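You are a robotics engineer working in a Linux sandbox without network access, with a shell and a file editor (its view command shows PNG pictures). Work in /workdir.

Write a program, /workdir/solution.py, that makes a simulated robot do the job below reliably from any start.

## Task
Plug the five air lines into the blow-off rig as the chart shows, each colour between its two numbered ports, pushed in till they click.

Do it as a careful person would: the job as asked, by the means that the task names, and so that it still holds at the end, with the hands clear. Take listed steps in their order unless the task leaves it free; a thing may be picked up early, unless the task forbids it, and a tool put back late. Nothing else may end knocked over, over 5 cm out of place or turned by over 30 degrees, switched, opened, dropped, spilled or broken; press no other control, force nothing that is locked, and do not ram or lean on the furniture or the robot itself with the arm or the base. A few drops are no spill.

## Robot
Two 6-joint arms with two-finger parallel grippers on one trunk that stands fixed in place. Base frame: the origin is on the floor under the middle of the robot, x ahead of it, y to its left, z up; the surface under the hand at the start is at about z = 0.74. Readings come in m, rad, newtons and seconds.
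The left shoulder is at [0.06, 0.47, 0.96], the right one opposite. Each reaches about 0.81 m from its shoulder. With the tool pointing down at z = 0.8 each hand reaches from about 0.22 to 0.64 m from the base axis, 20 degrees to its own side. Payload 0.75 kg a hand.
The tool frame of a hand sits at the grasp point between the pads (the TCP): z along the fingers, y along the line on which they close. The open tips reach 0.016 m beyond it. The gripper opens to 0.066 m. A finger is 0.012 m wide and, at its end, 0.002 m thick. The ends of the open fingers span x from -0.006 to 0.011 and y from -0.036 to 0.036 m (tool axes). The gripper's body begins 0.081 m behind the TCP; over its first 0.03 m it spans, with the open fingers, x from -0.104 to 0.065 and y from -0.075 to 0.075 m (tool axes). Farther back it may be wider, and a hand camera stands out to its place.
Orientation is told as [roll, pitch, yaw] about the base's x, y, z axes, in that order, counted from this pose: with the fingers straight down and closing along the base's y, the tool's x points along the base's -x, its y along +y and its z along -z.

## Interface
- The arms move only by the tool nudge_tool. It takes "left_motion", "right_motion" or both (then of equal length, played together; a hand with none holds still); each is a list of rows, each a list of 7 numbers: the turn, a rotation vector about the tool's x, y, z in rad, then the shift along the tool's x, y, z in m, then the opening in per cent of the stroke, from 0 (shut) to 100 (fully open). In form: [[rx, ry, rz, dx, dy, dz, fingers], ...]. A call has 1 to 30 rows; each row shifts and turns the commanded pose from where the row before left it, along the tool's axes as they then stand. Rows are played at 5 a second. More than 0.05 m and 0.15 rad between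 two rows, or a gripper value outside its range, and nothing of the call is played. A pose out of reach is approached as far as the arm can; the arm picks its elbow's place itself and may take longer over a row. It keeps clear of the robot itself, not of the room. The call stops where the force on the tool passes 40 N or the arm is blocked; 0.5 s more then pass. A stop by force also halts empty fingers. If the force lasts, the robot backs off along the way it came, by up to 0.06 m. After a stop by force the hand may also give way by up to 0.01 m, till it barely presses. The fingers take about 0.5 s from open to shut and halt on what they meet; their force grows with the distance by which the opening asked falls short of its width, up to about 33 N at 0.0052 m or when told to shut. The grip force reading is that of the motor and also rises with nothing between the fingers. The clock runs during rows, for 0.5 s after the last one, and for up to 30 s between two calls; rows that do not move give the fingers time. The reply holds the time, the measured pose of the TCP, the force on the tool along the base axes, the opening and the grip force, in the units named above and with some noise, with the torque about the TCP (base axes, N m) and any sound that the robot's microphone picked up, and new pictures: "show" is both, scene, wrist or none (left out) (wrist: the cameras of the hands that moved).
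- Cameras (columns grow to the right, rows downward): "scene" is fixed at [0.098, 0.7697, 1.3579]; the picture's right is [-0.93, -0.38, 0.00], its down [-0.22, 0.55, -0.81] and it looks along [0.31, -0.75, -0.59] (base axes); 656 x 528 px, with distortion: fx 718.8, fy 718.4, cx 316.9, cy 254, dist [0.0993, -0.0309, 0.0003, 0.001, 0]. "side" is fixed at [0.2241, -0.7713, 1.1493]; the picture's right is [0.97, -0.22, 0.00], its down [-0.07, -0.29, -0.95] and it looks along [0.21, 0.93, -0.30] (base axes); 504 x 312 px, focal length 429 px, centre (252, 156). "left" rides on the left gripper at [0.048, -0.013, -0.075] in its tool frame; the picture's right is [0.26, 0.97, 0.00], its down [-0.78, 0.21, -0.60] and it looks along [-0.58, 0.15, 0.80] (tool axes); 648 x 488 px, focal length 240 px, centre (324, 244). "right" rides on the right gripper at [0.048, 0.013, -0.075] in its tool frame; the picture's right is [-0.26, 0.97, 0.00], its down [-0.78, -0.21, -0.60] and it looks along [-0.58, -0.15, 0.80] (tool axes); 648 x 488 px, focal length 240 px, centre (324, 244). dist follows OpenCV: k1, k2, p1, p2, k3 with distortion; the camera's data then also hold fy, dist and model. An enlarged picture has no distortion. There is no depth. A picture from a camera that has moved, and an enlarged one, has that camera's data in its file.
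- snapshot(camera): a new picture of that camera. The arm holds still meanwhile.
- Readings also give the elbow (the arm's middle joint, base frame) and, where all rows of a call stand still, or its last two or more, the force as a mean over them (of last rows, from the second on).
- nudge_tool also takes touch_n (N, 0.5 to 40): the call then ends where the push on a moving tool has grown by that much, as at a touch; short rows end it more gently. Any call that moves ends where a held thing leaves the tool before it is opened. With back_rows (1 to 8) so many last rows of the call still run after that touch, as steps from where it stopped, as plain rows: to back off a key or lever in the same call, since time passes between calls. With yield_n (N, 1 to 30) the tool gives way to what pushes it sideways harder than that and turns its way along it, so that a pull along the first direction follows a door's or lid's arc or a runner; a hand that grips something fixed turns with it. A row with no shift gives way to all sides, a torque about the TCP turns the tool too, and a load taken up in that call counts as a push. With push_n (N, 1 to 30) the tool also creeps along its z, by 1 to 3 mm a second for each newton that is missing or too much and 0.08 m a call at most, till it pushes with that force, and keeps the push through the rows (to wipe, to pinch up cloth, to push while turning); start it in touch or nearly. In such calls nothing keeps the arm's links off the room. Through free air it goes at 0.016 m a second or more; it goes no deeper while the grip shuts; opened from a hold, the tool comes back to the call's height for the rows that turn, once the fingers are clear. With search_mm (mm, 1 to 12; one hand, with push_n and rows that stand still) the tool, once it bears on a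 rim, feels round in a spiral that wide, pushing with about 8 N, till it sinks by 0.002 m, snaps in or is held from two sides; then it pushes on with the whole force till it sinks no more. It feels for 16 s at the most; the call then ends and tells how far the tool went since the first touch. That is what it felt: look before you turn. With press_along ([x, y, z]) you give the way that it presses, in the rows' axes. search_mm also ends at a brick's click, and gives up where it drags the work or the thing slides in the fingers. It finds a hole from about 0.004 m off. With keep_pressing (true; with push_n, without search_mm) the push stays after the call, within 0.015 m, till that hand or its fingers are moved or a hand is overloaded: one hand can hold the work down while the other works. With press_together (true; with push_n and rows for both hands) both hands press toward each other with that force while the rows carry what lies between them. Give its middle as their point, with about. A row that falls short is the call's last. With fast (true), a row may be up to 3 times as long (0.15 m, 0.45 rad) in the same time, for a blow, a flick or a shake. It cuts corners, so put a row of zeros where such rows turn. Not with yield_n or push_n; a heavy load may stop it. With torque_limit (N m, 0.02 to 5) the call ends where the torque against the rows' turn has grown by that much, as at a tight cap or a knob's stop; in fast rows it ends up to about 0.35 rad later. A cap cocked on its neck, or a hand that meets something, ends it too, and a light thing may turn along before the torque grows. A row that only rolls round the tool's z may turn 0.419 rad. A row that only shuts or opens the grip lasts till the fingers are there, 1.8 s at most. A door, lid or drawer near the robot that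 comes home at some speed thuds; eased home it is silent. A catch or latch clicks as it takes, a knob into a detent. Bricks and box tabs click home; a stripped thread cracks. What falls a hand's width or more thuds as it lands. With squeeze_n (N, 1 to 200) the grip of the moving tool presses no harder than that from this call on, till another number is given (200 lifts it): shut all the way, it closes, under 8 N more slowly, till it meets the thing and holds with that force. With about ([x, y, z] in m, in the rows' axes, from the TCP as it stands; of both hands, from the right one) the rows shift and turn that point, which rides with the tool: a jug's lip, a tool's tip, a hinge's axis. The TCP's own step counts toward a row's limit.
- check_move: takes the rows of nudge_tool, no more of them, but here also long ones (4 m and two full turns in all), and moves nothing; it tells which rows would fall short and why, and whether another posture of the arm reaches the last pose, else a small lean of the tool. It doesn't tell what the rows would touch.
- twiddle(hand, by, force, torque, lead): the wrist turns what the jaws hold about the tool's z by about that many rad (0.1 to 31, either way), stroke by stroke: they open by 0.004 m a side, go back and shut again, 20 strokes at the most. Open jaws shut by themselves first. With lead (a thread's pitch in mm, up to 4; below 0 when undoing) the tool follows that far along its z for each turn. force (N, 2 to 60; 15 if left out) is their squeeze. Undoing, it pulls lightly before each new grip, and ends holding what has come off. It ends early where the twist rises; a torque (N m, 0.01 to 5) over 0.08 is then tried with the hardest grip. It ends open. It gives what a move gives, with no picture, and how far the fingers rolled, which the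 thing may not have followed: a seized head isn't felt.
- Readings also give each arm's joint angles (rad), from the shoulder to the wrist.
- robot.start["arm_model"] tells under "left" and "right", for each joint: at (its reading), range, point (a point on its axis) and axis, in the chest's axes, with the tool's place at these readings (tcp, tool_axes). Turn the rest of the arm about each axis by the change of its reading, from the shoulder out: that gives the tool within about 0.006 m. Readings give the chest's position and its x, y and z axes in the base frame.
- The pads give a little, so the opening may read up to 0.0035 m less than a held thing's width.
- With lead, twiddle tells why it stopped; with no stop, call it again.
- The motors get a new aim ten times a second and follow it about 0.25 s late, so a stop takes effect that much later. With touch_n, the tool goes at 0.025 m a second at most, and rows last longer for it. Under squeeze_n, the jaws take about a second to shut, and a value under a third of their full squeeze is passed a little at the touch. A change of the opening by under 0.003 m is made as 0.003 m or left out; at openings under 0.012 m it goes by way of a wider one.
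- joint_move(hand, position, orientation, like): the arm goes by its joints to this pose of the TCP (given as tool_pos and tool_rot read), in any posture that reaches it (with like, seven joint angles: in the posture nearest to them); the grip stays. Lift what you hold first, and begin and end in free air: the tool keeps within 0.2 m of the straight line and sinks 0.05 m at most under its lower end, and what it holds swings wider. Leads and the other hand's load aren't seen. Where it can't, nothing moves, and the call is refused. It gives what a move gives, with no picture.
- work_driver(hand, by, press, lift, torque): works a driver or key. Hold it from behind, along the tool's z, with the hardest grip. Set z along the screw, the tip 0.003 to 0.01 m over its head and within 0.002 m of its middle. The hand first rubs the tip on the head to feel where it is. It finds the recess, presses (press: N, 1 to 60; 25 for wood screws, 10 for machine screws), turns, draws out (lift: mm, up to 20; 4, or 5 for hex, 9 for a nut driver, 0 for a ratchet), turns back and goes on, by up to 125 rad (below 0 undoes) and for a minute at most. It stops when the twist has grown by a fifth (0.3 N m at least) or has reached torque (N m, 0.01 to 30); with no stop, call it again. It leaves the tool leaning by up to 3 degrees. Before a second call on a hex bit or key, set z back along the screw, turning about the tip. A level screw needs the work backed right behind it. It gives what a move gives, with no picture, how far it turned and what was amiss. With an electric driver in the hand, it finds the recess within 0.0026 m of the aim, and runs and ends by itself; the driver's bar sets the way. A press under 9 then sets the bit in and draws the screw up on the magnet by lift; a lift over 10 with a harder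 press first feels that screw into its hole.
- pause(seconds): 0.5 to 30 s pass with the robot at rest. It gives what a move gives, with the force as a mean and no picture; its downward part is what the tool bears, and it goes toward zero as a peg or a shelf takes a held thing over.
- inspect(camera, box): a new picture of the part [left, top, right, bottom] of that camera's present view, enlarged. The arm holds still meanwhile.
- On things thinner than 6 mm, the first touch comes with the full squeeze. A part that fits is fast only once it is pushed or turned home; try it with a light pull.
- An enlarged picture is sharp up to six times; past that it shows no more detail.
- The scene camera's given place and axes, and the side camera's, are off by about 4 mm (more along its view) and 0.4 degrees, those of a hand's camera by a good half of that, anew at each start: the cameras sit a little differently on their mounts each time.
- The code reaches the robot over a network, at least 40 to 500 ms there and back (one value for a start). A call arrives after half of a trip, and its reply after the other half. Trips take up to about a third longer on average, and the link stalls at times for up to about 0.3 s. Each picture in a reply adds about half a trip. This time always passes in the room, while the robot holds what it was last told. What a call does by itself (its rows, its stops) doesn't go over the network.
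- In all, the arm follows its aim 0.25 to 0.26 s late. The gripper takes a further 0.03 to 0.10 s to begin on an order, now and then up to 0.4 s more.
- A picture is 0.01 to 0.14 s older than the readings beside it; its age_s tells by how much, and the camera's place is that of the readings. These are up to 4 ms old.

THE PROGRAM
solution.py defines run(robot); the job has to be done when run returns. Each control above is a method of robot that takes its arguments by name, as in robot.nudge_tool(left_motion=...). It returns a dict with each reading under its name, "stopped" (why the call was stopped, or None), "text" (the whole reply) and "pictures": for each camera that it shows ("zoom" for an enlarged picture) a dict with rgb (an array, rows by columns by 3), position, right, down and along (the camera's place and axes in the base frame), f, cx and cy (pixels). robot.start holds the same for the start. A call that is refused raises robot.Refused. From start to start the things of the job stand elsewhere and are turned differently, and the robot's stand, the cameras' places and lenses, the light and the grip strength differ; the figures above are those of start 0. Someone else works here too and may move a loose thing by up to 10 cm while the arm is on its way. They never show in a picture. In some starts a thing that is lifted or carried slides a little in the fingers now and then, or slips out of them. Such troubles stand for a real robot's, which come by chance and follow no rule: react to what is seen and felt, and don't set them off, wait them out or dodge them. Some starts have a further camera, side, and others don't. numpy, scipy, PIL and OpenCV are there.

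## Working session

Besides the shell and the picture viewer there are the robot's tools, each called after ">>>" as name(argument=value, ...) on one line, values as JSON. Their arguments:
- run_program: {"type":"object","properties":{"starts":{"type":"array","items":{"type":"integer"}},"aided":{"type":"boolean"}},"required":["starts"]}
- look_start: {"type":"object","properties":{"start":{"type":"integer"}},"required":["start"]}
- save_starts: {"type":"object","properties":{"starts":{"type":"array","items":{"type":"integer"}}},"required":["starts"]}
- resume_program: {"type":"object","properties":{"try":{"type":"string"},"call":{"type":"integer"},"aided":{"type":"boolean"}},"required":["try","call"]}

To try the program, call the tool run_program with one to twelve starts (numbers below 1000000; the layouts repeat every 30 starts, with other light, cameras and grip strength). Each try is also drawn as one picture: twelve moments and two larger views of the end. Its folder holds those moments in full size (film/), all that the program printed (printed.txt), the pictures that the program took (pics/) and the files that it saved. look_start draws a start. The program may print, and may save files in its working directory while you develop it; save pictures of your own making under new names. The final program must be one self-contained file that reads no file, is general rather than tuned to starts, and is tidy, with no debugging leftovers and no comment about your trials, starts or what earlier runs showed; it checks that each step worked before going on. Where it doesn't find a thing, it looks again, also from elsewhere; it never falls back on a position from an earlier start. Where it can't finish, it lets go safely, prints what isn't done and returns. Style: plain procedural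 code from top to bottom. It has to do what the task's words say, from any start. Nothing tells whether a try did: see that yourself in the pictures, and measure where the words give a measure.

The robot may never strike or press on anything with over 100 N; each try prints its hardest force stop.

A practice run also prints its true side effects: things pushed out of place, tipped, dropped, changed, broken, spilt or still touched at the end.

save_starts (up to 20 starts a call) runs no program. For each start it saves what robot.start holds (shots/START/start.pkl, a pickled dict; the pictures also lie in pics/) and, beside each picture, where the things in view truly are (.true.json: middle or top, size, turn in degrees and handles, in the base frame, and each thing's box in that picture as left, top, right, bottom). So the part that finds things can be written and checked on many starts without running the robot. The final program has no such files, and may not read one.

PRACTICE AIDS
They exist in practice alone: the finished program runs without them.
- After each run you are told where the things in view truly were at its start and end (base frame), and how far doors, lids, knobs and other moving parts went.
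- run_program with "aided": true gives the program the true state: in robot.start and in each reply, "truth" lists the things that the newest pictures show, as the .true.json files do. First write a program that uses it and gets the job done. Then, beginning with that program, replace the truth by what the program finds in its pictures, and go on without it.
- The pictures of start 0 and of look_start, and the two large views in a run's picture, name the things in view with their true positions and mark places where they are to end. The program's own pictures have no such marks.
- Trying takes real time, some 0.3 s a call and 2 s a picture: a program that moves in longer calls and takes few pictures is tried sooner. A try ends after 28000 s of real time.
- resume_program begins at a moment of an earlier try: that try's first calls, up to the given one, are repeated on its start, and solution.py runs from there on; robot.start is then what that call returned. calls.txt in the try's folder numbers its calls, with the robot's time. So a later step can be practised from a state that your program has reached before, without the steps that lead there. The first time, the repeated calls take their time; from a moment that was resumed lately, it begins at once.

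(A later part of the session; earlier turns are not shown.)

```bash
cd /workdir; cat src/a_geom.py src/b_arm.py src/c_fit.py
```

```text
"""Plug the five air lines into the blow-off rig.

All places are in the rig's frame: the origin is on the line through the ports, x runs into the
ports, y to the left and z up. The arms' readings are off by millimetres and degrees, so each
hand camera keeps measuring where it truly is against the rig's face.
"""
import functools
import itertools

import cv2
import numpy as np
from scipy.spatial import cKDTree
from scipy.spatial.transform import Rotation

# The chart: which two ports each colour joins.
CHART = {"green": (2, 6), "blue": (1, 3), "yellow": (5, 9), "red": (4, 8), "black": (7, 10)}
COLOUR = {port: colour for colour, ports in CHART.items() for port in ports}
MATE = {port: sum(CHART[colour]) - port for port, colour in COLOUR.items()}

# The rig's face (m).
PORT_Y = dict(enumerate((0.272, 0.232, 0.172, 0.132, 0.092,
                         0.032, -0.008, -0.070, -0.128, -0.272), 1))
NAME_PLATES = ((1, 2, 0.0365), (3, 5, 0.0561), (6, 7, 0.0361), (8, 9, 0.047), (10, 10, 0.0181))
BENCH = -0.0393
BENCH_IN_BASE = 0.74

# The cells of the map of the bench before the rig (m).
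MAP_CELL = 0.002
MAP_X, MAP_Y = np.arange(-0.3, 0.02, MAP_CELL), np.arange(-0.46, 0.46, MAP_CELL)

# A plug, along its axis from the joint between the coloured and the brass hexagon (m).
PLUG_TIP, PLUG_FRONT, PLUG_BACK, PLUG_BOOT = 0.0258, 0.0116, -0.0155, -0.0225
PLUG_CORNER, PLUG_FLAT, NIPPLE = 0.00808, 0.007, 0.0029
# How deep the tip is when it meets the port's catch and once it has clicked, and where along a
# plug the fingers' heel goes (m).
CATCH_DEPTH, HOME_DEPTH, GRIP_AT = 0.008, 0.014, -0.0065
# The leans of the fingers with which a plug goes into a port, and how far askew they may take it
# (degrees).
TILTS, SKEWS = (15, 20, 25, 30), (0, -11, 11, -22, 22)
# The ways to push a plug home, one after the other: the lean of the fingers (degrees) and the steps
# by which the force grows (N).
PUSHES = ((14, (3,) * 10), (14, (4, 4, 3, 11, 6)), (22, (3,) * 10), (20, (4, 4, 18)))

# The hand: the rear and front corners of a fingertip in the tool's frame (m), and the openings
# that just take a plug and just take its boot (per cent).
FINGER_HEEL, FINGER_TOE = np.array([0.008, 0.0, 0.016]), np.array([-0.003, 0.0, 0.016])
AJAR, ASTRIDE = 33, 14
JOINTS = [0, 1, 3, 4, 5, 6]
EASY_JOINTS = np.array([0.7, 0.6, 1.4, 0.0, 1.0, 0.7])
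# How far a joint's aim leads it while it turns up or down (rad).
LEAD_UP = np.array([0.003, 0.007, 0.009, 0.004, 0.001, 0.004])
LEAD_DOWN = np.array([-0.003, -0.026, -0.005, -0.004, -0.005, -0.004])
# The joints' stiffness (N m per rad).
STIFFNESS = np.array([150.0, 215.0, 470.0, 56.0, 130.0, 30.0])
# How large an arm's errors may be: the shift of its base, the five terms of each joint (see
# joint_terms), and the shift and turn of the camera's seat.
ERROR_SPREAD = np.r_[0.008, 0.012, 0.008, 0.02, 0.015, 0.015, 0.035, 0.03, 0.035, [0.012] * 6,
                     [0.003] * 12, [0.001] * 3, [0.003] * 3, [0.002] * 3, [0.005] * 3]
FINGERS_DOWN = np.diag([-1.0, 1.0, -1.0])
X, Y, Z = np.eye(3)


class Trouble(Exception):
    """A step did not work."""


# ---------------------------------------------------------------- poses

def pose(position=(0, 0, 0), turn=np.eye(3)):
    matrix = np.eye(4)
    matrix[:3, :3], matrix[:3, 3] = turn, position
    return matrix


def euler(axes, angles):
    return Rotation.from_euler(axes, angles, degrees=True).as_matrix()


def inverse(a):
    return pose(-a[:3, :3].T @ a[:3, 3], a[:3, :3].T)


def placed(a, points):
    return np.asarray(points) @ a[:3, :3].T + a[:3, 3]


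def shifted(a, shift):
    return pose(a[:3, 3] + shift, a[:3, :3])


def moved(a, change):
    """The pose after a shift and a turn about its own origin, both along the outer axes."""
    return pose(a[:3, 3] + change[:3], cv2.Rodrigues(np.array(change[3:], float))[0] @ a[:3, :3])


def change_to(a, b):
    return np.r_[b[:3, 3] - a[:3, 3], Rotation.from_matrix(b[:3, :3] @ a[:3, :3].T).as_rotvec()]


def hand_pose(position, tilt, yaw=0.0, roll=0.0):
    """Fingers leaning forward by tilt, rolled about the forward line, then turned (degrees)."""
    return pose(position, euler("yxz", [-tilt, roll, yaw]) @ FINGERS_DOWN)


def unit(vectors):
    return vectors / (np.linalg.norm(vectors, axis=-1, keepdims=True) + 1e-12)


# ---------------------------------------------------------------- the arms

def read_pose(reply, hand):
    turn = Rotation.from_euler("xyz", reply[hand + "_tool_rot"]).as_matrix()
    return pose(reply[hand + "_tool_pos"], turn @ FINGERS_DOWN)


def camera_pose(picture):
    axes = np.array([picture["right"], picture["down"], picture["along"]]).T
    return pose(picture["position"], Rotation.from_matrix(axes).as_matrix())


def new_arm(start, hand):
    """All that is kept about one arm."""
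    model, chest = start["arm_model"][hand], np.array(start["chest position"])
    at = np.array(model["at"])[JOINTS]
    arm = {"hand": hand, "side": 1 if hand == "left" else -1, "at": at,
           "range": np.array(model["range"])[JOINTS],
           "points": np.array(model["point"])[JOINTS] + chest,
           "axes": unit(np.array(model["axis"])[JOINTS]),
           "tool": pose(model["tcp"] + chest,
                        Rotation.from_matrix(np.array(model["tool_axes"]).T).as_matrix()),
           "seat": inverse(read_pose(start, hand)) @ camera_pose(start["pictures"][hand]),
           "errors": np.zeros(len(ERROR_SPREAD)), "doubt": np.diag(ERROR_SPREAD ** 2),
           "base": np.eye(4), "joints": at, "aim": at, "measured_at": at,
           "lens": start["pictures"][hand], "grip": 100.0}
    take_readings(arm, start)
    arm["aim"] = arm["joints"]
    return arm


def forward(arm, joints):
    """The tool's pose in the base frame, and how it changes with each joint."""
    turns = Rotation.from_rotvec(arm["axes"] * (joints - arm["at"])[:, None]).as_matrix()
    link, points, axes = np.eye(4), [], []
    for turn, point, axis in zip(turns, arm["points"], arm["axes"]):
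        points.append(placed(link, point))
        axes.append(link[:3, :3] @ axis)
        link = link @ pose(point - turn @ point, turn)
    tool = link @ arm["tool"]
    return tool, np.r_[np.cross(axes, tool[:3, 3] - np.array(points)).T, np.array(axes).T]


def backward(arm, tool, joints):
    """The joints near the given ones that put the tool at a pose in the base frame, or None."""
    for _ in range(40):
        now, rates = forward(arm, joints)
        miss = change_to(now, tool)
        if np.abs(miss).max() < 2e-6:
            return joints
        step = np.linalg.solve(rates.T @ rates + 1e-6 * np.eye(6), rates.T @ miss)
        joints = np.clip(joints + step * min(1, 0.3 / np.abs(step).max()), *arm["range"].T)
    return None


def joint_terms(arm, joints):
    """Each joint's error is an offset, a slope, a ripple and the play in its gears."""
    angle = joints - arm["at"]
    return np.hstack([np.diag(term) for term in
                      (np.ones(6), angle, np.sin(3 * angle), np.cos(3 * angle), np.ones(6))])


def true_tool(arm, joints=None):
    joints = arm["joints"] if joints is None else joints
    tool = forward(arm, joints + joint_terms(arm, joints) @ arm["errors"][3:33])[0]
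    return shifted(arm["base"] @ tool, arm["errors"][:3])


def true_seat(arm):
    return moved(arm["seat"], arm["errors"][33:])


def joints_for(arm, tool):
    """The readings at which the tool truly has this pose with the wrist bent the usual way, or None
    if it is out of reach."""
    target = inverse(arm["base"]) @ shifted(tool, -arm["errors"][:3])
    true = backward(arm, target, EASY_JOINTS)
    if true is not None and true[4] < 0:
        half_turn = np.pi * np.sign(true[3])
        true = backward(arm, target, true + [0, 0, 0, -half_turn, -2 * true[4], half_turn])
    if true is None:
        return None
    joints = true - joint_terms(arm, true) @ arm["errors"][3:33]
    return true - joint_terms(arm, joints) @ arm["errors"][3:33]


def expected_camera(arm, picture):
    """Where the hand camera should truly be, and how that depends on the arm's errors. An arm creeps
    while it waits, so its joints are read anew from the picture's data."""
    joints = backward(arm, camera_pose(picture) @ inverse(arm["seat"]), arm["joints"])
    joints = arm["joints"] = arm["joints"] if joints is None else joints
    kept = np.exp(-np.abs(joints - arm["measured_at"]) / 0.2)
    fading = np.r_[np.ones(27), kept, np.ones(6)]
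    arm["errors"] = arm["errors"] * fading
    arm["doubt"] = arm["doubt"] * np.outer(fading, fading)
    arm["doubt"][27:33, 27:33] += np.diag((1 - kept ** 2) * ERROR_SPREAD[27:33] ** 2)
    arm["measured_at"] = joints
    tool = true_tool(arm)
    camera = tool @ true_seat(arm)
    rates = np.kron(np.eye(2), arm["base"][:3, :3]) @ forward(arm, joints)[1]
    rates[:3] += np.cross(rates[3:].T, camera[:3, 3] - tool[:3, 3]).T
    return camera, np.hstack([np.eye(6)[:, :3], rates @ joint_terms(arm, joints),
                              np.kron(np.eye(2), tool[:3, :3])])


def learn(arm, rates, expected_doubt, change, doubt):
    """A Kalman step on the arm's errors, after a fit has changed a pose and narrowed its doubt."""
    gain = arm["doubt"] @ rates.T @ np.linalg.inv(expected_doubt)
    arm["errors"] = arm["errors"] + gain @ change
    arm["doubt"] = arm["doubt"] - gain @ (expected_doubt - doubt) @ gain.T


def take_readings(arm, reply, loaded=False):
    hand = arm["hand"]
    read = np.array(reply[hand + "_joint angles"])[JOINTS]
    fine = backward(arm, read_pose(reply, hand), read)
    arm["joints"] = read if fine is None or np.abs(fine - read).max() > 0.01 else fine
    arm["reply"] = reply
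    if not loaded:
        arm["aim"] = np.clip(arm["aim"], arm["joints"] + LEAD_DOWN - 0.005,
                             arm["joints"] + LEAD_UP + 0.005)


def send(robot, arm, aims, grip=None, rest=1, loaded=False):
    """Play aims (poses in the base frame), one row each. Tells whether all were played."""
    arm["grip"] = arm["grip"] if grip is None else float(np.clip(grip, 0, 100))
    last, joints, rows = forward(arm, arm["aim"])[0], arm["aim"], []
    for aim in aims:
        step = inverse(last) @ aim
        turn = Rotation.from_matrix(step[:3, :3]).as_rotvec()
        rows.append([*np.round(turn, 5).tolist(), *step[:3, 3].tolist(), arm["grip"]])
        last, reached = aim, backward(arm, aim, joints)
        joints = joints if reached is None else reached
    rows += [[0, 0, 0, 0, 0, 0, arm["grip"]]] * rest
    for first in range(0, len(rows), 30):
        reply = robot.nudge_tool(**{arm["hand"] + "_motion": rows[first:first + 30]})
        if reply["stopped"]:
            break
    arm["aim"] = joints
    take_readings(arm, reply, loaded)
    if reply["stopped"] and "now the measured one" in reply["stopped"]:
        arm["aim"] = arm["joints"]
    trace("send", arm, rows=len(rows), stopped=reply["stopped"])
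    return not reply["stopped"]


def line_between(a, b, stride):
    change = change_to(a, b)
    count = max(np.linalg.norm(change[:3]) / stride, np.linalg.norm(change[3:]) / 0.1, 1)
    return [moved(a, change * part) for part in np.linspace(0, 1, int(np.ceil(count)) + 1)[1:]]


def leading(arm, joints, way):
    """The aim that leads the joints for a move of the tool (shift and turn, base frame)."""
    share = np.clip(0.5 + np.linalg.solve(forward(arm, joints)[1], way) / 0.02, 0, 1)
    return joints + LEAD_DOWN + (LEAD_UP - LEAD_DOWN) * share


def straight(arm, direction):
    return np.r_[arm["base"][:3, :3].T @ direction * 0.02, 0, 0, 0]


def sweep(arm, a, b, stride):
    """Aims from one set of joints to another. The tool goes straight but turns as the joints would
    turn it, which keeps the wrist from straightening on the way."""
    coarse = [forward(arm, joints)[0] for joints in np.linspace(a, b, 9)]
    turn = 8 * max(np.linalg.norm(change_to(*pair)[3:]) for pair in zip(coarse, coarse[1:]))
    start, end = coarse[0][:3, 3], coarse[-1][:3, 3]
    count = int(max(np.linalg.norm(end - start) / stride, turn / 0.1, np.abs(b - a).max() / 0.15)) + 2
    return [pose(place, forward(arm, joints)[0][:3, :3]) for place, joints in
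            zip(np.linspace(start, end, count)[1:], np.linspace(a, b, count)[1:])]


def toward(arm, joints, tool):
    """The readings at which the tool is at a pose, or as far on its way there as the arm reaches."""
    here = true_tool(arm, joints)
    for part in np.linspace(1, 0.1, 10):
        found = joints_for(arm, moved(here, part * change_to(here, tool)))
        if found is not None and found[4] > 0.12:
            return found
    return joints


def travel(robot, arm, tools, grip=None, stride=0.025, onward=None):
    """Go through true poses in straight lines. The last aim leads the joints for the way that the
    hand goes next (onward) or else the way that it came."""
    stops = [arm["joints"]]
    for tool in tools:
        stops.append(toward(arm, stops[-1], tool))
    came = change_to(forward(arm, stops[-2])[0], forward(arm, stops[-1])[0])
    last = leading(arm, stops[-1], came if onward is None else straight(arm, onward))
    aims = [arm["aim"], *stops[1:-1], last]
    return send(robot, arm, [aim for pair in zip(aims, aims[1:]) for aim in sweep(arm, *pair, stride)], grip)


def slide(robot, arm, shift, stride=0.01, **options):
    """Shift the aim without turning it."""
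    aim = forward(arm, arm["aim"])[0]
    end = shifted(aim, arm["base"][:3, :3].T @ shift)
    return send(robot, arm, line_between(aim, end, stride), **options)


def glide(robot, arm, point, goal, steps):
    """Bring a point of the tool to a goal in steps, each making up for what the last one missed."""
    start = placed(true_tool(arm), point)
    for part in np.linspace(0, 1, steps + 1)[1:]:
        target = start + (goal - start) * part
        if not slide(robot, arm, target - placed(true_tool(arm), point)):
            return False
    return True


def set_grip(robot, arm, grip):
    send(robot, arm, [], grip, rest=3)
    return arm["reply"][arm["hand"] + "_grip_width"]


# ---------------------------------------------------------------- fitting edges to pictures

def project(picture, points):
    """Pixels of points given in the camera's frame."""
    flat = points[..., :2] / np.maximum(points[..., 2:], 1e-3)
    if "dist" in picture:
        radius = np.minimum((flat ** 2).sum(-1, keepdims=True), 1)
        flat = flat * (1 + picture["dist"][0] * radius + picture["dist"][1] * radius ** 2)
    return flat * [picture["f"], picture.get("fy", picture["f"])] + [picture["cx"], picture["cy"]]


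def sample(image, pixels):
    """The image's values at the pixels; nan outside of it."""
    grid = pixels.reshape(-1, pixels.shape[-2], 2).astype(np.float32)
    values = cv2.remap(image, grid, None, cv2.INTER_LINEAR, borderMode=cv2.BORDER_CONSTANT,
                       borderValue=(np.nan,) * 4)
    return values.reshape(*pixels.shape[:-1], -1)


def channels(picture, blur=0.8):
    """Brightness, red less green, green less blue, and a mark on large dark parts (the hands)."""
    rgb = cv2.GaussianBlur(picture["rgb"].astype(np.float32), (0, 0), blur)
    size = int(picture["f"] / 240 * 4) * 2 + 1
    dark = (cv2.GaussianBlur(rgb.max(2), (0, 0), 1.5) < 58).astype(np.uint8)
    dark = cv2.morphologyEx(dark, cv2.MORPH_OPEN, np.ones((size + 4, size + 4), np.uint8))
    dark = cv2.dilate(dark, np.ones((size, size), np.uint8))
    return np.dstack([rgb.mean(2), rgb[..., 0] - rgb[..., 1], rgb[..., 1] - rgb[..., 2],
                      dark.astype(np.float32)])


def find_edges(image, pixels, normals, rises, reach):
    """How far along its normal each edge lies, and how plainly it shows (0 to 1). rises weighs
    the channels that grow along the normal; without it, any change of colour counts."""
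    steps = np.arange(-reach - 1.5, reach + 1.6, 0.5)
    values = sample(image, pixels[:, None] + normals[:, None] * steps[:, None])
    inside = np.isfinite(values).all((1, 2))
    values = np.nan_to_num(values)
    slopes, steps = values[:, 4:, :3] - values[:, :-4, :3], steps[2:-2]
    if rises is None:
        slopes = np.linalg.norm(slopes, axis=2)
    else:
        slopes = np.maximum((slopes * rises[:, None]).sum(2), 0) * (values[:, 2:-2, 3] < 0.5)
    peaks = (slopes[:, 1:-1] >= slopes[:, 2:]) & (slopes[:, 1:-1] >= slopes[:, :-2])
    merit = np.sqrt(slopes[:, 1:-1]) * peaks * np.exp(-(steps[1:-1] / reach) ** 2)
    best, each = merit.argmax(1) + 1, np.arange(len(pixels))
    before, top, after = (slopes[each, best + side] for side in (-1, 0, 1))
    fine = 0.25 * np.clip((after - before) / np.maximum(2 * top - before - after, 1e-3), -2, 2)
    plain = np.clip((top - 3.5) / 14, 0, 1) * peaks[each, best - 1] * inside
    return steps[best] + fine, plain, inside & (values[:, len(steps) // 2 + 2, 3] < 0.5)


def fit_pose(picture, image, edges, seen, first, expected, doubt, reaches):
    """Refine a pose till a model's edges lie on the picture's.

    edges(pose) gives the model's points, a direction across or along each edge, and the rises;
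    seen(pose, points) puts them in the camera's frame. Gives the pose, the doubt that is left and
    how well each edge point agrees (0 to 1, nan where it is out of sight)."""
    now, prior = first, np.linalg.inv(doubt)
    for reach in reaches:
        points, along, across, rises = edges(now)
        pixels = project(picture, seen(now, points))
        normals = unit(project(picture, seen(now, points + along * 1e-4)) - pixels) @ [[0, -1], [1, 0]]
        if rises is not None:
            inward = project(picture, seen(now, points + across * 1e-4)) - pixels
            normals *= np.sign((inward * normals).sum(1))[:, None]
        offsets, plain, clear = find_edges(image, pixels, normals, rises, reach)
        found, scale = pixels + normals * offsets[:, None], max(0.35 * reach, 0.6)
        rates = np.stack([((project(picture, seen(moved(now, step), points)) - pixels)
                           * normals).sum(1) / 1e-5 for step in np.eye(6) * 1e-5], 1)
        for _ in range(3):
            miss = ((found - project(picture, seen(now, points))) * normals).sum(1)
            weights = plain / (1 + (miss / scale) ** 2) ** 2 / scale ** 2
            sureness = rates.T @ (rates * weights[:, None]) + prior
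            pull = rates.T @ (weights * miss) + prior @ change_to(now, expected)
            now = moved(now, np.linalg.solve(sureness, pull))
    agreement = plain * np.exp(-0.5 * (miss / scale) ** 2)
    if rises is not None:
        agreement = np.where(clear, agreement, np.nan)
    return now, np.linalg.inv(sureness), agreement


def from_camera(camera, points):
    return placed(inverse(camera), points)


def spaced(a, b, count):
    return list(np.linspace(a, b, 2 * count + 1)[1::2])


def spread_of(*sizes):
    return np.diag(np.square(sizes))
```

```bash
cd /workdir; cat src/d_rig.py
```

```text
# ---------------------------------------------------------------- the rig

def rig_edges():
    """Points on the edges of the rig's face: place, direction along the edge, direction across it
    and what rises that way."""
    brighter, warmer, rows = (1, 0, 0), (0, 1, 1), []

    def frame(middle, half, top, bottom, wide, high):
        corners = [np.array([0, middle + y, z]) for y, z in
                   ((half, top), (-half, top), (-half, bottom), (half, bottom))]
        for index, (inward, count) in enumerate(((-Z, wide), (Y, high), (Z, wide), (-Y, high))):
            for point in spaced(corners[index], corners[(index + 1) % 4], count):
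                rows.append((point, np.cross(inward, X), inward, brighter))

    for y in PORT_Y.values():
        for count, radius, sense in ((16, 0.008, -1), (8, 0.0043, 1)):
            for angle in (np.arange(count) + 0.5) * 2 * np.pi / count:
                out = np.array([0, np.cos(angle), np.sin(angle)])
                rows.append(([0.0004, y, 0] + out * radius, np.cross(out, X), out * sense, warmer))
        frame(y, 0.01115, 0.033, 0.0147, 4, 4)
    for first, last, half in NAME_PLATES:
        frame((PORT_Y[first] + PORT_Y[last]) / 2, half, -0.01775, -0.02835, int(half / 0.0036), 2)
    for point in spaced([0.0017, 0.29, BENCH], [0.0017, -0.29, BENCH], 60):
        rows.append((point, Y, -Z, warmer))
    return [np.array(column, float) for column in zip(*rows)]


RIG_EDGES = rig_edges()


def contrast(picture, image, views, pairs, rises):
    """For each pose of the rig in the camera's frame, how many pairs of points straddle an edge as
    they should. The poses go in batches, which saves memory."""
    counts = []
    for batch in np.array_split(views, len(views) // 100):
        points = pairs.reshape(-1, 3) @ batch[:, :3, :3].swapaxes(1, 2) + batch[:, None, :3, 3]
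        values = sample(image, project(picture, points)).reshape(len(batch), -1, 2, 4)
        rise = ((values[:, :, 0, :3] - values[:, :, 1, :3]) * rises).sum(2)
        counts.append(np.nansum(np.clip(rise / 30, -1, 1) * (values[..., 3].sum(2) < 0.1), 1))
    return np.concatenate(counts)


def straddling(step):
    points, _, across, rises = (column[::step] for column in RIG_EDGES)
    return np.stack([points + across * 0.002, points - across * 0.002], 1), rises


def search_rig(pictures):
    """The rig's pose in the base frame, roughly, from pictures of the fixed cameras."""
    pairs, rises = straddling(3)
    for middle, half in ((PORT_Y[4], 0.06), ((PORT_Y[6] + PORT_Y[7]) / 2, 0.04)):
        for side in (1, -1):
            for x in np.linspace(0.01, 0.055, 6):
                edge = np.array([x, middle + side * half, 0.038])
                pairs = np.r_[pairs, [[edge + side * 0.012 * Y, edge - side * 0.012 * Y]]]
                rises = np.r_[rises, [[0, 1, 1]]]
    grid = np.mgrid[0.44:0.68:0.004, -0.2:0.2:0.004, -7.5:7.6:1.5].reshape(3, -1).T
    rigs = np.tile(pose([0, 0, BENCH_IN_BASE - BENCH]), (len(grid), 1, 1))
    rigs[:, :2, 3], rigs[:, :3, :3] = grid[:, :2], euler("z", grid[:, 2:])
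    scores = sum(contrast(picture, channels(picture, 1.2), inverse(camera_pose(picture)) @ rigs, pairs, rises)
                 for picture in pictures)
    return rigs[scores.argmax()], scores.max()


def likely_cameras(picture, expected):
    """A hand camera's pose after each of the few shifts and turns that best put the rig where it is seen."""
    image, (pairs, rises), cameras = channels(picture, 1.5), straddling(2), []
    angles = np.mgrid[-10:10.1:0.7, -10:10.1:0.7, -9:9.1:1.5].reshape(3, -1).T
    turns = np.tile(np.eye(4), (len(angles), 1, 1))
    turns[:, :3, :3] = Rotation.from_rotvec(np.radians(angles)).as_matrix()
    for aside in (-0.022, 0, 0.022):
        views = turns @ inverse(shifted(expected, aside * Y))
        scores = contrast(picture, image, views, pairs, rises)
        for _ in range(4):
            cameras.append(inverse(views[scores.argmax()]))
            scores[np.linalg.norm(angles - angles[scores.argmax()], axis=1) < 3] = -np.inf
    return cameras


def search_camera(picture, image, expected):
    """A camera's pose by a whole picture of the rig alone. A fit may settle on the nearest ports
    only, so it is shaken along the ways that it is least sure of for as long as that helps."""
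    def fit(guess):
        camera, left, agreement = fit_pose(picture, image, lambda _: RIG_EDGES, from_camera, guess, guess,
                                           spread_of(*[0.02] * 3, *[0.1] * 3), (8, 6, 4, 3, 2, 2))
        return np.nansum(agreement), camera, left

    count, camera, guesses = -np.inf, expected, likely_cameras(picture, expected)
    while True:
        best = max(map(fit, guesses), key=lambda one: one[0])
        if best[0] < count + 3:
            return camera
        count, camera, left = best
        rates = left[:, :3] @ np.linalg.inv(left[:3, :3])
        guesses = [moved(camera, rates @ shift) for shift in itertools.product((-0.012, 0, 0.012), repeat=3)]


def locate_camera(arm, picture, search=False):
    """The camera's true pose from the rig in its picture, which also teaches the arm's errors.
    Also gives the share of the rig's edges that agree, or 0 if the rig was not seen."""
    expected, rates = expected_camera(arm, picture)
    doubt = rates @ arm["doubt"] @ rates.T + spread_of(*[0.0004] * 3, *[0.0012] * 3)
    image, reaches = channels(picture), np.array([5, 3.5, 2.5, 2]) * (picture["f"] / 240) ** 0.6
    first = search_camera(picture, image, expected) if search else expected
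    camera, left, agreement = fit_pose(picture, image, lambda _: RIG_EDGES, from_camera,
                                       first, expected, doubt, reaches)
    count, change = np.nansum(agreement), change_to(expected, camera)
    share = count / max(np.isfinite(agreement).sum(), 1)
    surprise = change @ np.linalg.solve(doubt, change)
    trace("rig", arm, picture, camera=camera, count=count, share=share, surprise=surprise, change=change)
    if count < (80 if search else 15) or share < 0.25 or surprise > 60:
        return expected, 0
    learn(arm, rates, doubt, change, left + spread_of(*[0.0001] * 3, *[0.0005] * 3))
    return camera, share


def finger_edges(side):
    """Points on the outline of the open fingertips, in the tool's frame, as rig_edges gives them."""
    rows = []
    for sense, corners in ((-side, ((5.0, 43.8), (8.0, 34.8), (-2.7, 33.4), (-12.0, 36.8))),
                           (side, ((5.4, 43.9), (7.7, 34.1), (-1.4, 33.2), (-9.7, 38.8)))):
        corners = np.array([(x, sense * y, 16) for x, y in corners]) / 1000
        for a, b in zip(corners, corners[1:]):
            for point in spaced(a, b, 8)[1:-1]:
                out = unit(np.cross(b - a, Z))
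                rows.append((point, b - a, out * np.sign(out @ (point - corners.mean(0))), (1, 0, 0)))
    return [np.array(column, float) for column in zip(*rows)]


def locate_fingers(arm, pictures):
    """Learn how the camera sits on the hand from the open fingertips. They stand out plainly in the
    mean of several pictures. Tells whether they were found."""
    picture = dict(pictures[0], rgb=np.mean([picture["rgb"] for picture in pictures], 0))
    image, outline = channels(picture), finger_edges(arm["side"])
    image[..., 0], image[..., 3] = 60 * np.log(image[..., 0] + 10), 0
    expected, rates = true_seat(arm), np.eye(len(ERROR_SPREAD))[33:]
    doubt = rates @ arm["doubt"] @ rates.T + spread_of(*[0.0004] * 3, *[0.001] * 3)
    fits = [fit_pose(picture, image, lambda _: outline, from_camera, shifted(expected, shift),
                     expected, doubt, (12, 9, 6, 4, 3, 2))
            for shift in itertools.product((-0.002, 0.002), (-0.002, 0.002), (-0.005, 0, 0.005))]
    seat, left, agreement = max(fits, key=lambda fit: np.nanmean(fit[2]))
    trace("fingers", arm, pictures[0], change=change_to(expected, seat), share=np.nanmean(agreement), good=sum(np.nanmean(f[2]) > np.nanmean(agreement) - 0.03 for f in fits))
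    if np.nanmean(agreement) < 0.55:
        return False
    learn(arm, rates, doubt, change_to(expected, seat), left)
    return True
```

```bash
cd /workdir; cat src/e_plug.py src/f_find.py
```

```text
# ---------------------------------------------------------------- one plug

def behind_hexagon(points, eye):
    """Which points of a plug its own body hides from the eye (all in the plug's frame)."""
    angles = np.radians(np.arange(30, 360, 60))
    faces = np.r_[np.c_[0 * angles, np.cos(angles), np.sin(angles)], [X, -X]]
    limits = np.r_[[PLUG_FLAT] * 6, PLUG_FRONT, -PLUG_BACK] - 0.0002
    rates = (eye - points) @ faces.T
    parts = (limits - points @ faces.T) / np.where(np.abs(rates) < 1e-9, 1e-9, rates)
    return np.where(rates < 0, parts, 0).max(1) < np.where(rates > 0, parts, 1).min(1)


def plug_edges(eye):
    """Points on the edges of a plug that show from the eye, and the direction of each edge."""
    points, along = [], []

    def edge(a, b, count):
        points.extend(np.linspace(0.85 * a + 0.15 * b, 0.15 * a + 0.85 * b, count))
        along.extend([unit(b - a)] * count)

    def corner(x, index):
        angle = index * np.pi / 3
        return np.array([x, PLUG_CORNER * np.cos(angle), PLUG_CORNER * np.sin(angle)])

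    facing = [unit(corner(0, k) + corner(0, k + 1)) @ eye > 0.011 for k in range(6)]
    for k in range(6):
        if facing[k] or facing[k - 1]:
            edge(corner(0, k), corner(PLUG_FRONT, k), 5)
            edge(corner(0, k), corner(PLUG_BACK, k), 6)
        if facing[k]:
            edge(corner(0, k), corner(0, k + 1), 4)
            edge(corner(PLUG_FRONT, k), corner(PLUG_FRONT, k + 1), 4)
        if facing[k] != (eye[0] < PLUG_BOOT):
            edge(corner(PLUG_BACK, k), corner(PLUG_BACK, k + 1), 4)
    up = unit(eye * [0, 1, 1])
    side = np.cross(X, up)
    for sense in (side, -side):
        edge(X * PLUG_FRONT + sense * NIPPLE, X * (PLUG_TIP - 0.003) + sense * NIPPLE, 9)
        edge(X * PLUG_BACK + sense * 0.0041, X * PLUG_BOOT + sense * 0.0031, 3)
    for angle in np.linspace(-0.9, 0.9, 5):
        points.append(X * PLUG_TIP + (up * np.cos(angle) + side * np.sin(angle)) * 0.002)
        along.append(side * np.cos(angle) - up * np.sin(angle))
    points, along = np.array(points), np.array(along)
    shown = ~behind_hexagon(points, eye)
    return points[shown], along[shown], None, None


def fit_plug(picture, image, camera, guess, doubt):
    """Refine a plug's pose. Gives the pose and how well it agrees (0 to 1)."""
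    scale = picture["f"] / np.linalg.norm(guess[:3, 3] - camera[:3, 3]) / 1000
    reaches = np.maximum(np.array([2.5, 2, 1.5, 1, 0.7, 0.5, 0.4]) * scale, 1.5)
    plug, _, agreement = fit_pose(
        picture, image, lambda now: plug_edges(from_camera(now, camera[:3, 3])),
        lambda now, points: placed(inverse(camera) @ now, points),
        guess, guess, doubt, reaches[:np.sum(reaches > 1.5) + 2])
    return plug, agreement.mean()


def close_look(robot, arm, points, least=150):
    """An enlarged picture from the hand camera of the part that holds these points."""
    lens = arm["lens"]
    pixels = project(lens, from_camera(true_tool(arm) @ true_seat(arm), points))
    height, width = lens["rgb"].shape[:2]
    low, high = pixels.min(0), pixels.max(0)
    size = np.array([width, height]) * min(max(*((high - low) / [width, height]), least / width), 1)
    corner = np.clip((low + high - size) / 2, 0, [width, height] - size)
    box = np.round(np.r_[corner, corner + size]).astype(int).tolist()
    return robot.inspect(camera=arm["hand"], box=box)["pictures"]["zoom"]



# ---------------------------------------------------------------- finding the loose plugs

def ramp(values, low, high):
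    return np.clip((values - low) / (high - low), 0, 1)


def finger_mask(picture, seat):
    """Where the open fingers hide the view."""
    mask = np.zeros(picture["rgb"].shape[:2], np.uint8)
    for side in (1, -1):
        corners = [(x, side * y, z) for z, xs, ys in ((0.016, (-0.006, 0.009), (0.032, 0.037)),
                                                      (-0.045, (-0.032, 0.022), (0.035, 0.09)))
                   for x in xs for y in ys]
        pixels = project(picture, from_camera(seat, corners))
        cv2.fillConvexPoly(mask, cv2.convexHull(np.clip(pixels, -9000, 9000).astype(np.int32)), 1)
    return mask > 0


def tones(picture):
    """Red over green, green over blue and the brightness, all as logarithms."""
    blur = 0.6 * np.sqrt(picture["f"] / 240)
    rgb = np.log(cv2.GaussianBlur(picture["rgb"].astype(np.float32), (0, 0), blur) + 6)
    return np.dstack([rgb[..., 0] - rgb[..., 1], rgb[..., 1] - rgb[..., 2], rgb.max(2)])


def wide_paints(arm, picture, camera):
    """The paints in a whole picture, nan behind the open fingers. Notes the bench's tones."""
    seen = tones(picture)
    seen[finger_mask(picture, true_seat(arm))] = np.nan
    bench = on_bench(picture, camera, seen, BENCH)[MAP_X < -0.02][:, np.abs(MAP_Y) < 0.31]
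    arm["bench"] = np.nanmedian(bench, (0, 1))
    return paints(seen - arm["bench"])


def paints(against_bench):
    """For each pixel, how plainly it shows each line's colour and, last, the brass."""
    red, warm, light = np.moveaxis(against_bench, 2, 0)
    colours = {"green": ramp(-red, 0.15, 0.4) * ramp(warm, -0.35, -0.15),
               "blue": ramp(-warm, 0.4, 0.7) * ramp(-red, 0.25, 0.45),
               "yellow": ramp(warm, 0.12, 0.32) * ramp(red, -0.3, -0.15) * ramp(-red, -0.4, -0.25),
               "red": ramp(red, 0.2, 0.45),
               "black": ramp(-light, 0.25, 0.55) * ramp(-warm, 0.03, 0.15) * ramp(red, -0.45, -0.3)
               * ramp(-red, -0.2, -0.05)}
    colours["black"] *= 1 - cv2.dilate(np.nan_to_num(colours["blue"]), np.ones((3, 3)))
    glint = ramp(light, 0.25, 0.45) * ramp(warm, -0.3, -0.15) * (1 - colours["red"]) * (1 - colours["green"])
    brass = np.maximum(colours["yellow"], glint)
    return np.dstack([colours[colour] for colour in CHART] + [brass]).astype(np.float32)


def on_bench(picture, camera, image, height):
    """An image as seen from above, at the map's cells."""
    cells = np.dstack(np.meshgrid(MAP_X, MAP_Y, [height], indexing="ij"))
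    points = from_camera(camera, cells)
    pixels = np.where(points[..., 2:] > 0.02, project(picture, points), -9)
    return np.dstack([sample(np.ascontiguousarray(layer), pixels) for layer in np.moveaxis(image, 2, 0)])


def painted_cells(picture, camera, shades):
    """For each line's colour, the cells of the map that show it."""
    painted = on_bench(picture, camera, shades, BENCH + 0.004) > 0.6
    cells = np.dstack(np.meshgrid(MAP_X, MAP_Y, indexing="ij"))
    return {colour: cells[painted[..., index]] for index, colour in enumerate(CHART)}


def stencil(yaw, *boxes):
    """A filter that sums up weighed means over boxes (from, to, least and most aside, weight) laid
    out along a plug."""
    cells = np.dstack(np.mgrid[-22:23, -22:23]) * MAP_CELL @ euler("z", yaw)[:2, :2]
    along, aside, total = cells[..., 0], np.abs(cells[..., 1]), 0
    for start, end, inner, outer, weight in boxes:
        inside = np.minimum(np.minimum(along - start, end - along),
                            np.minimum(aside - inner, outer - aside))
        inside = ramp(inside, -MAP_CELL / 2, MAP_CELL / 2)
        total = total + weight * inside / inside.sum()
    return total.astype(np.float32)


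def plug_guesses(layers, colour):
    """The places on a map that look most like a plug of this colour."""
    own, brass = (np.nan_to_num(layers[..., index]) for index in (list(CHART).index(colour), -1))
    yaws, scores = np.arange(-180, 180, 10), []
    for yaw in yaws:
        body = cv2.filter2D(own, -1, stencil(yaw, (-0.014, -0.002, -1, 0.005, 1),
                                             (-0.014, 0.0, 0.012, 0.016, -0.6)))
        front = cv2.filter2D(brass, -1, stencil(yaw, (0.002, 0.010, -1, 0.005, 1),
                                                (0.017, 0.024, 0.007, 0.011, -0.5)))
        ends = cv2.filter2D(own, -1, stencil(yaw, (-0.04, -0.018, -1, 0.003, 1)))
        ends += cv2.filter2D(brass, -1, stencil(yaw, (0.012, 0.022, -1, 0.002, 1),
                                                (0.03, 0.042, -1, 0.004, -1)))
        scores.append(np.sqrt(np.maximum(body, 0) * np.maximum(front, 0)) * (0.7 + 0.2 * ends)
                      * (MAP_X + max(np.cos(np.radians(yaw)) * 0.02, 0.003) < 0.003)[:, None])
    best, turn = np.max(scores, 0), np.argmax(scores, 0)
    peaks = (best == cv2.dilate(best.astype(np.float32), np.ones((7, 7)))) & (best > 0.4)
    return [lying(MAP_X[i], MAP_Y[j], yaws[turn[i, j]])
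            for i, j in sorted(np.argwhere(peaks), key=lambda cell: -best[tuple(cell)])[:8]]


def likeness(picture, shades, camera, plugs, colour):
    """How well the colours in a picture fit a plug at each of these poses (1 at best)."""
    up = unit(from_camera(plugs[len(plugs) // 2], camera[:3, 3]) * [0, 1, 1])
    side, views, own = np.cross(X, up), inverse(camera) @ plugs, list(CHART).index(colour)

    def mean(layer, start, end, radius, angles):
        points = np.array([X * x + radius * (up * np.cos(angle) + side * np.sin(angle))
                           for x in np.linspace(start, end, 5) for angle in np.radians(angles)])
        pixels = project(picture, points @ views[:, :3, :3].swapaxes(1, 2) + views[:, None, :3, 3])
        return np.nan_to_num(sample(np.ascontiguousarray(shades[..., layer]), pixels)).mean((1, 2))

    top, flanks = (-55, -25, 0, 25, 55), (-90, 90)
    hexagons = np.sqrt(mean(own, -0.015, -0.0007, PLUG_FLAT, top) * mean(-1, 0.0007, 0.011, PLUG_FLAT, top))
    ends = mean(-1, 0.014, 0.0235, 0.002, (-30, 30)) + mean(own, -0.032, -0.018, 0.0015, (-30, 30))
    beside = (mean(own, -0.015, 0, 0.0105, flanks) + mean(-1, 0, 0.0116, 0.0105, flanks)
              + mean(-1, 0.018, 0.026, 0.0055, flanks) + mean(own, -0.032, -0.023, 0.006, flanks)
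              + mean(-1, 0.03, 0.038, 0.001, flanks))
    return hexagons * (0.6 + 0.2 * ends) - 0.15 * beside


def best_fit(picture, image, shades, camera, guesses, colour, doubt):
    """The score and the pose of the guess that settles best on the edges and colours."""
    fits = []
    for guess in guesses:
        plug, edges = fit_plug(picture, image, camera, guess, doubt)
        fits.append((edges * likeness(picture, shades, camera, plug[None], colour)[0], plug))
        if fits[-1][0] > 0.55:
            break
    return max(fits, key=lambda fit: fit[0])


def spread_out(guess, *ranges):
    """Poses around a guess, over ranges of shifts along and across it, pitches and yaws."""
    steps = np.mgrid[ranges].reshape(4, -1).T
    options = np.tile(np.eye(4), (len(steps), 1, 1))
    options[:, :2, 3], options[:, :3, :3] = steps[:, :2], euler("yz", steps[:, 2:])
    return guess @ options


def rolled(guesses):
    return [guess @ pose(turn=euler("x", roll)) for guess in guesses for roll in (0, 20, -20)]


def fit_lying(picture, image, shades, camera, guess, colour):
    """Settle a guess first by the colours and then by the edges: flat on the bench or, where that
    fits badly, rolled and propped up by the hoses. Gives its score and pose."""
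    options = spread_out(guess, *np.s_[-0.012:0.0121:0.002, -0.008:0.0081:0.002, 0:1, -24:25:6])
    scores = likeness(picture, shades, camera, options, colour)
    guess = options[scores.argmax()]
    if scores.max() < 0.3:
        return 0, guess
    flat = best_fit(picture, image, shades, camera, [guess @ pose(X * slip) for slip in (0, 0.0025, -0.0025)],
                    colour, spread_of(0.004, 0.004, 0.0015, 0.06, 0.06, 0.12))
    if flat[0] > 0.45 or scores.max() < 0.4:
        return flat
    sight, guesses = (camera - guess)[:3, 3], [guess]
    for height in (0.005, 0.014, 0.025):
        options = spread_out(shifted(guess, sight / sight[2] * height),
                            *np.s_[-0.004:0.0041:0.002, -0.002:0.0021:0.002, -36:13:12, -16:17:8])
        guesses.append(options[likeness(picture, shades, camera, options, colour).argmax()])
    score, plug = best_fit(picture, image, shades, camera, rolled(guesses), colour,
                           spread_of(0.005, 0.005, 0.005, 0.12, 0.12, 0.12))
    return (score - 0.07, plug) if score - 0.07 > flat[0] and plug[2, 3] > BENCH + 0.003 else flat


def fit_held(arm, picture, held, colour):
    """How a plug sits between the fingers, in which it may have slid, swung or rolled from the
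    given pose. Gives the score and the pose."""
    image, shades, seat = channels(picture), paints(tones(picture) - arm["bench"]), true_seat(arm)
    steps = np.mgrid[-0.012:0.0121:0.0015, -0.006:0.0091:0.0015, -30:31:6].reshape(3, -1).T
    options = np.tile(held, (len(steps), 1, 1))
    options[:, [0, 2], 3] += steps[:, :2]
    options[:, :3, :3] = euler("y", steps[:, 2:]) @ held[:3, :3]
    scores = likeness(picture, shades, seat, options, colour)
    scores -= 0.02 * np.linalg.norm(steps / [0.01, 0.01, 20], axis=1)
    stayed, slid = (best_fit(picture, image, shades, seat, rolled(guesses), colour,
                             spread_of(0.004, 0.001, 0.004, 0.1, 0.15, 0.1))
                    for guesses in ([held], options[np.argsort(-scores)[:9:3]]))
    still = best_fit(picture, image, shades, seat, [held], colour, spread_of(*[0.0001] * 3, *[0.004] * 3))
    return max((still[0] - 0.02, still[1]), stayed, (slid[0] - 0.07, slid[1]), key=lambda fit: fit[0])


def fit_in_port(arm, picture, camera, port):
    """The score of a plug of the right colour in a port, and how deep it is."""
    image, shades = channels(picture), paints(tones(picture) - arm["bench"])
    options = np.array([pose([0, PORT_Y[port], 0], euler("y", -droop)) @ pose(X * (depth - PLUG_TIP))
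                       for depth in np.arange(0.002, 0.0151, 0.001) for droop in (0, 2, 4)])
    scores = likeness(picture, shades, camera, options, COLOUR[port])
    guesses = rolled([in_port(port), *options[np.argsort(-scores)[:9:3]]])
    score, plug = best_fit(picture, image, shades, camera, guesses, COLOUR[port],
                           spread_of(0.003, 0.0005, 0.0005, 0.15, 0.02, 0.02))
    return score, placed(plug, X * PLUG_TIP)[0]


def body_line(plug, start=-0.014, end=0.011):
    return placed(plug, np.outer(np.linspace(start, end, 8), X))[:, :2]


def nearest(points, others):
    return np.linalg.norm(points[:, None] - others, axis=2).min(initial=1)


def distinct(plugs):
    """The best of all findings that take up the same room."""
    kept = []
    for plug in sorted(plugs, key=lambda plug: -plug["score"]):
        if all(nearest(body_line(plug["pose"]), body_line(other["pose"])) > 0.009 for other in kept):
            kept.append(plug)
    return kept


def find_plugs(picture, camera, shades, colours, near=None):
    """The loose plugs of these colours in a picture, or only those near a place."""
    image, layers, found = channels(picture), on_bench(picture, camera, shades, BENCH + 0.01), []
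    for colour in colours:
        for guess in plug_guesses(layers, colour):
            if near is not None and np.linalg.norm((guess - near)[:2, 3]) > 0.06:
                continue
            for turn in (0, 180) if colour == "yellow" else (0,):
                score, plug = fit_lying(picture, image, shades, camera, guess @ pose(turn=euler("z", turn)), colour)
                if score > 0.15 and body_line(plug, PLUG_BOOT, PLUG_TIP)[:, 0].max() < 0.007:
                    found.append({"colour": colour, "pose": plug, "score": score})
    return distinct(found)
```

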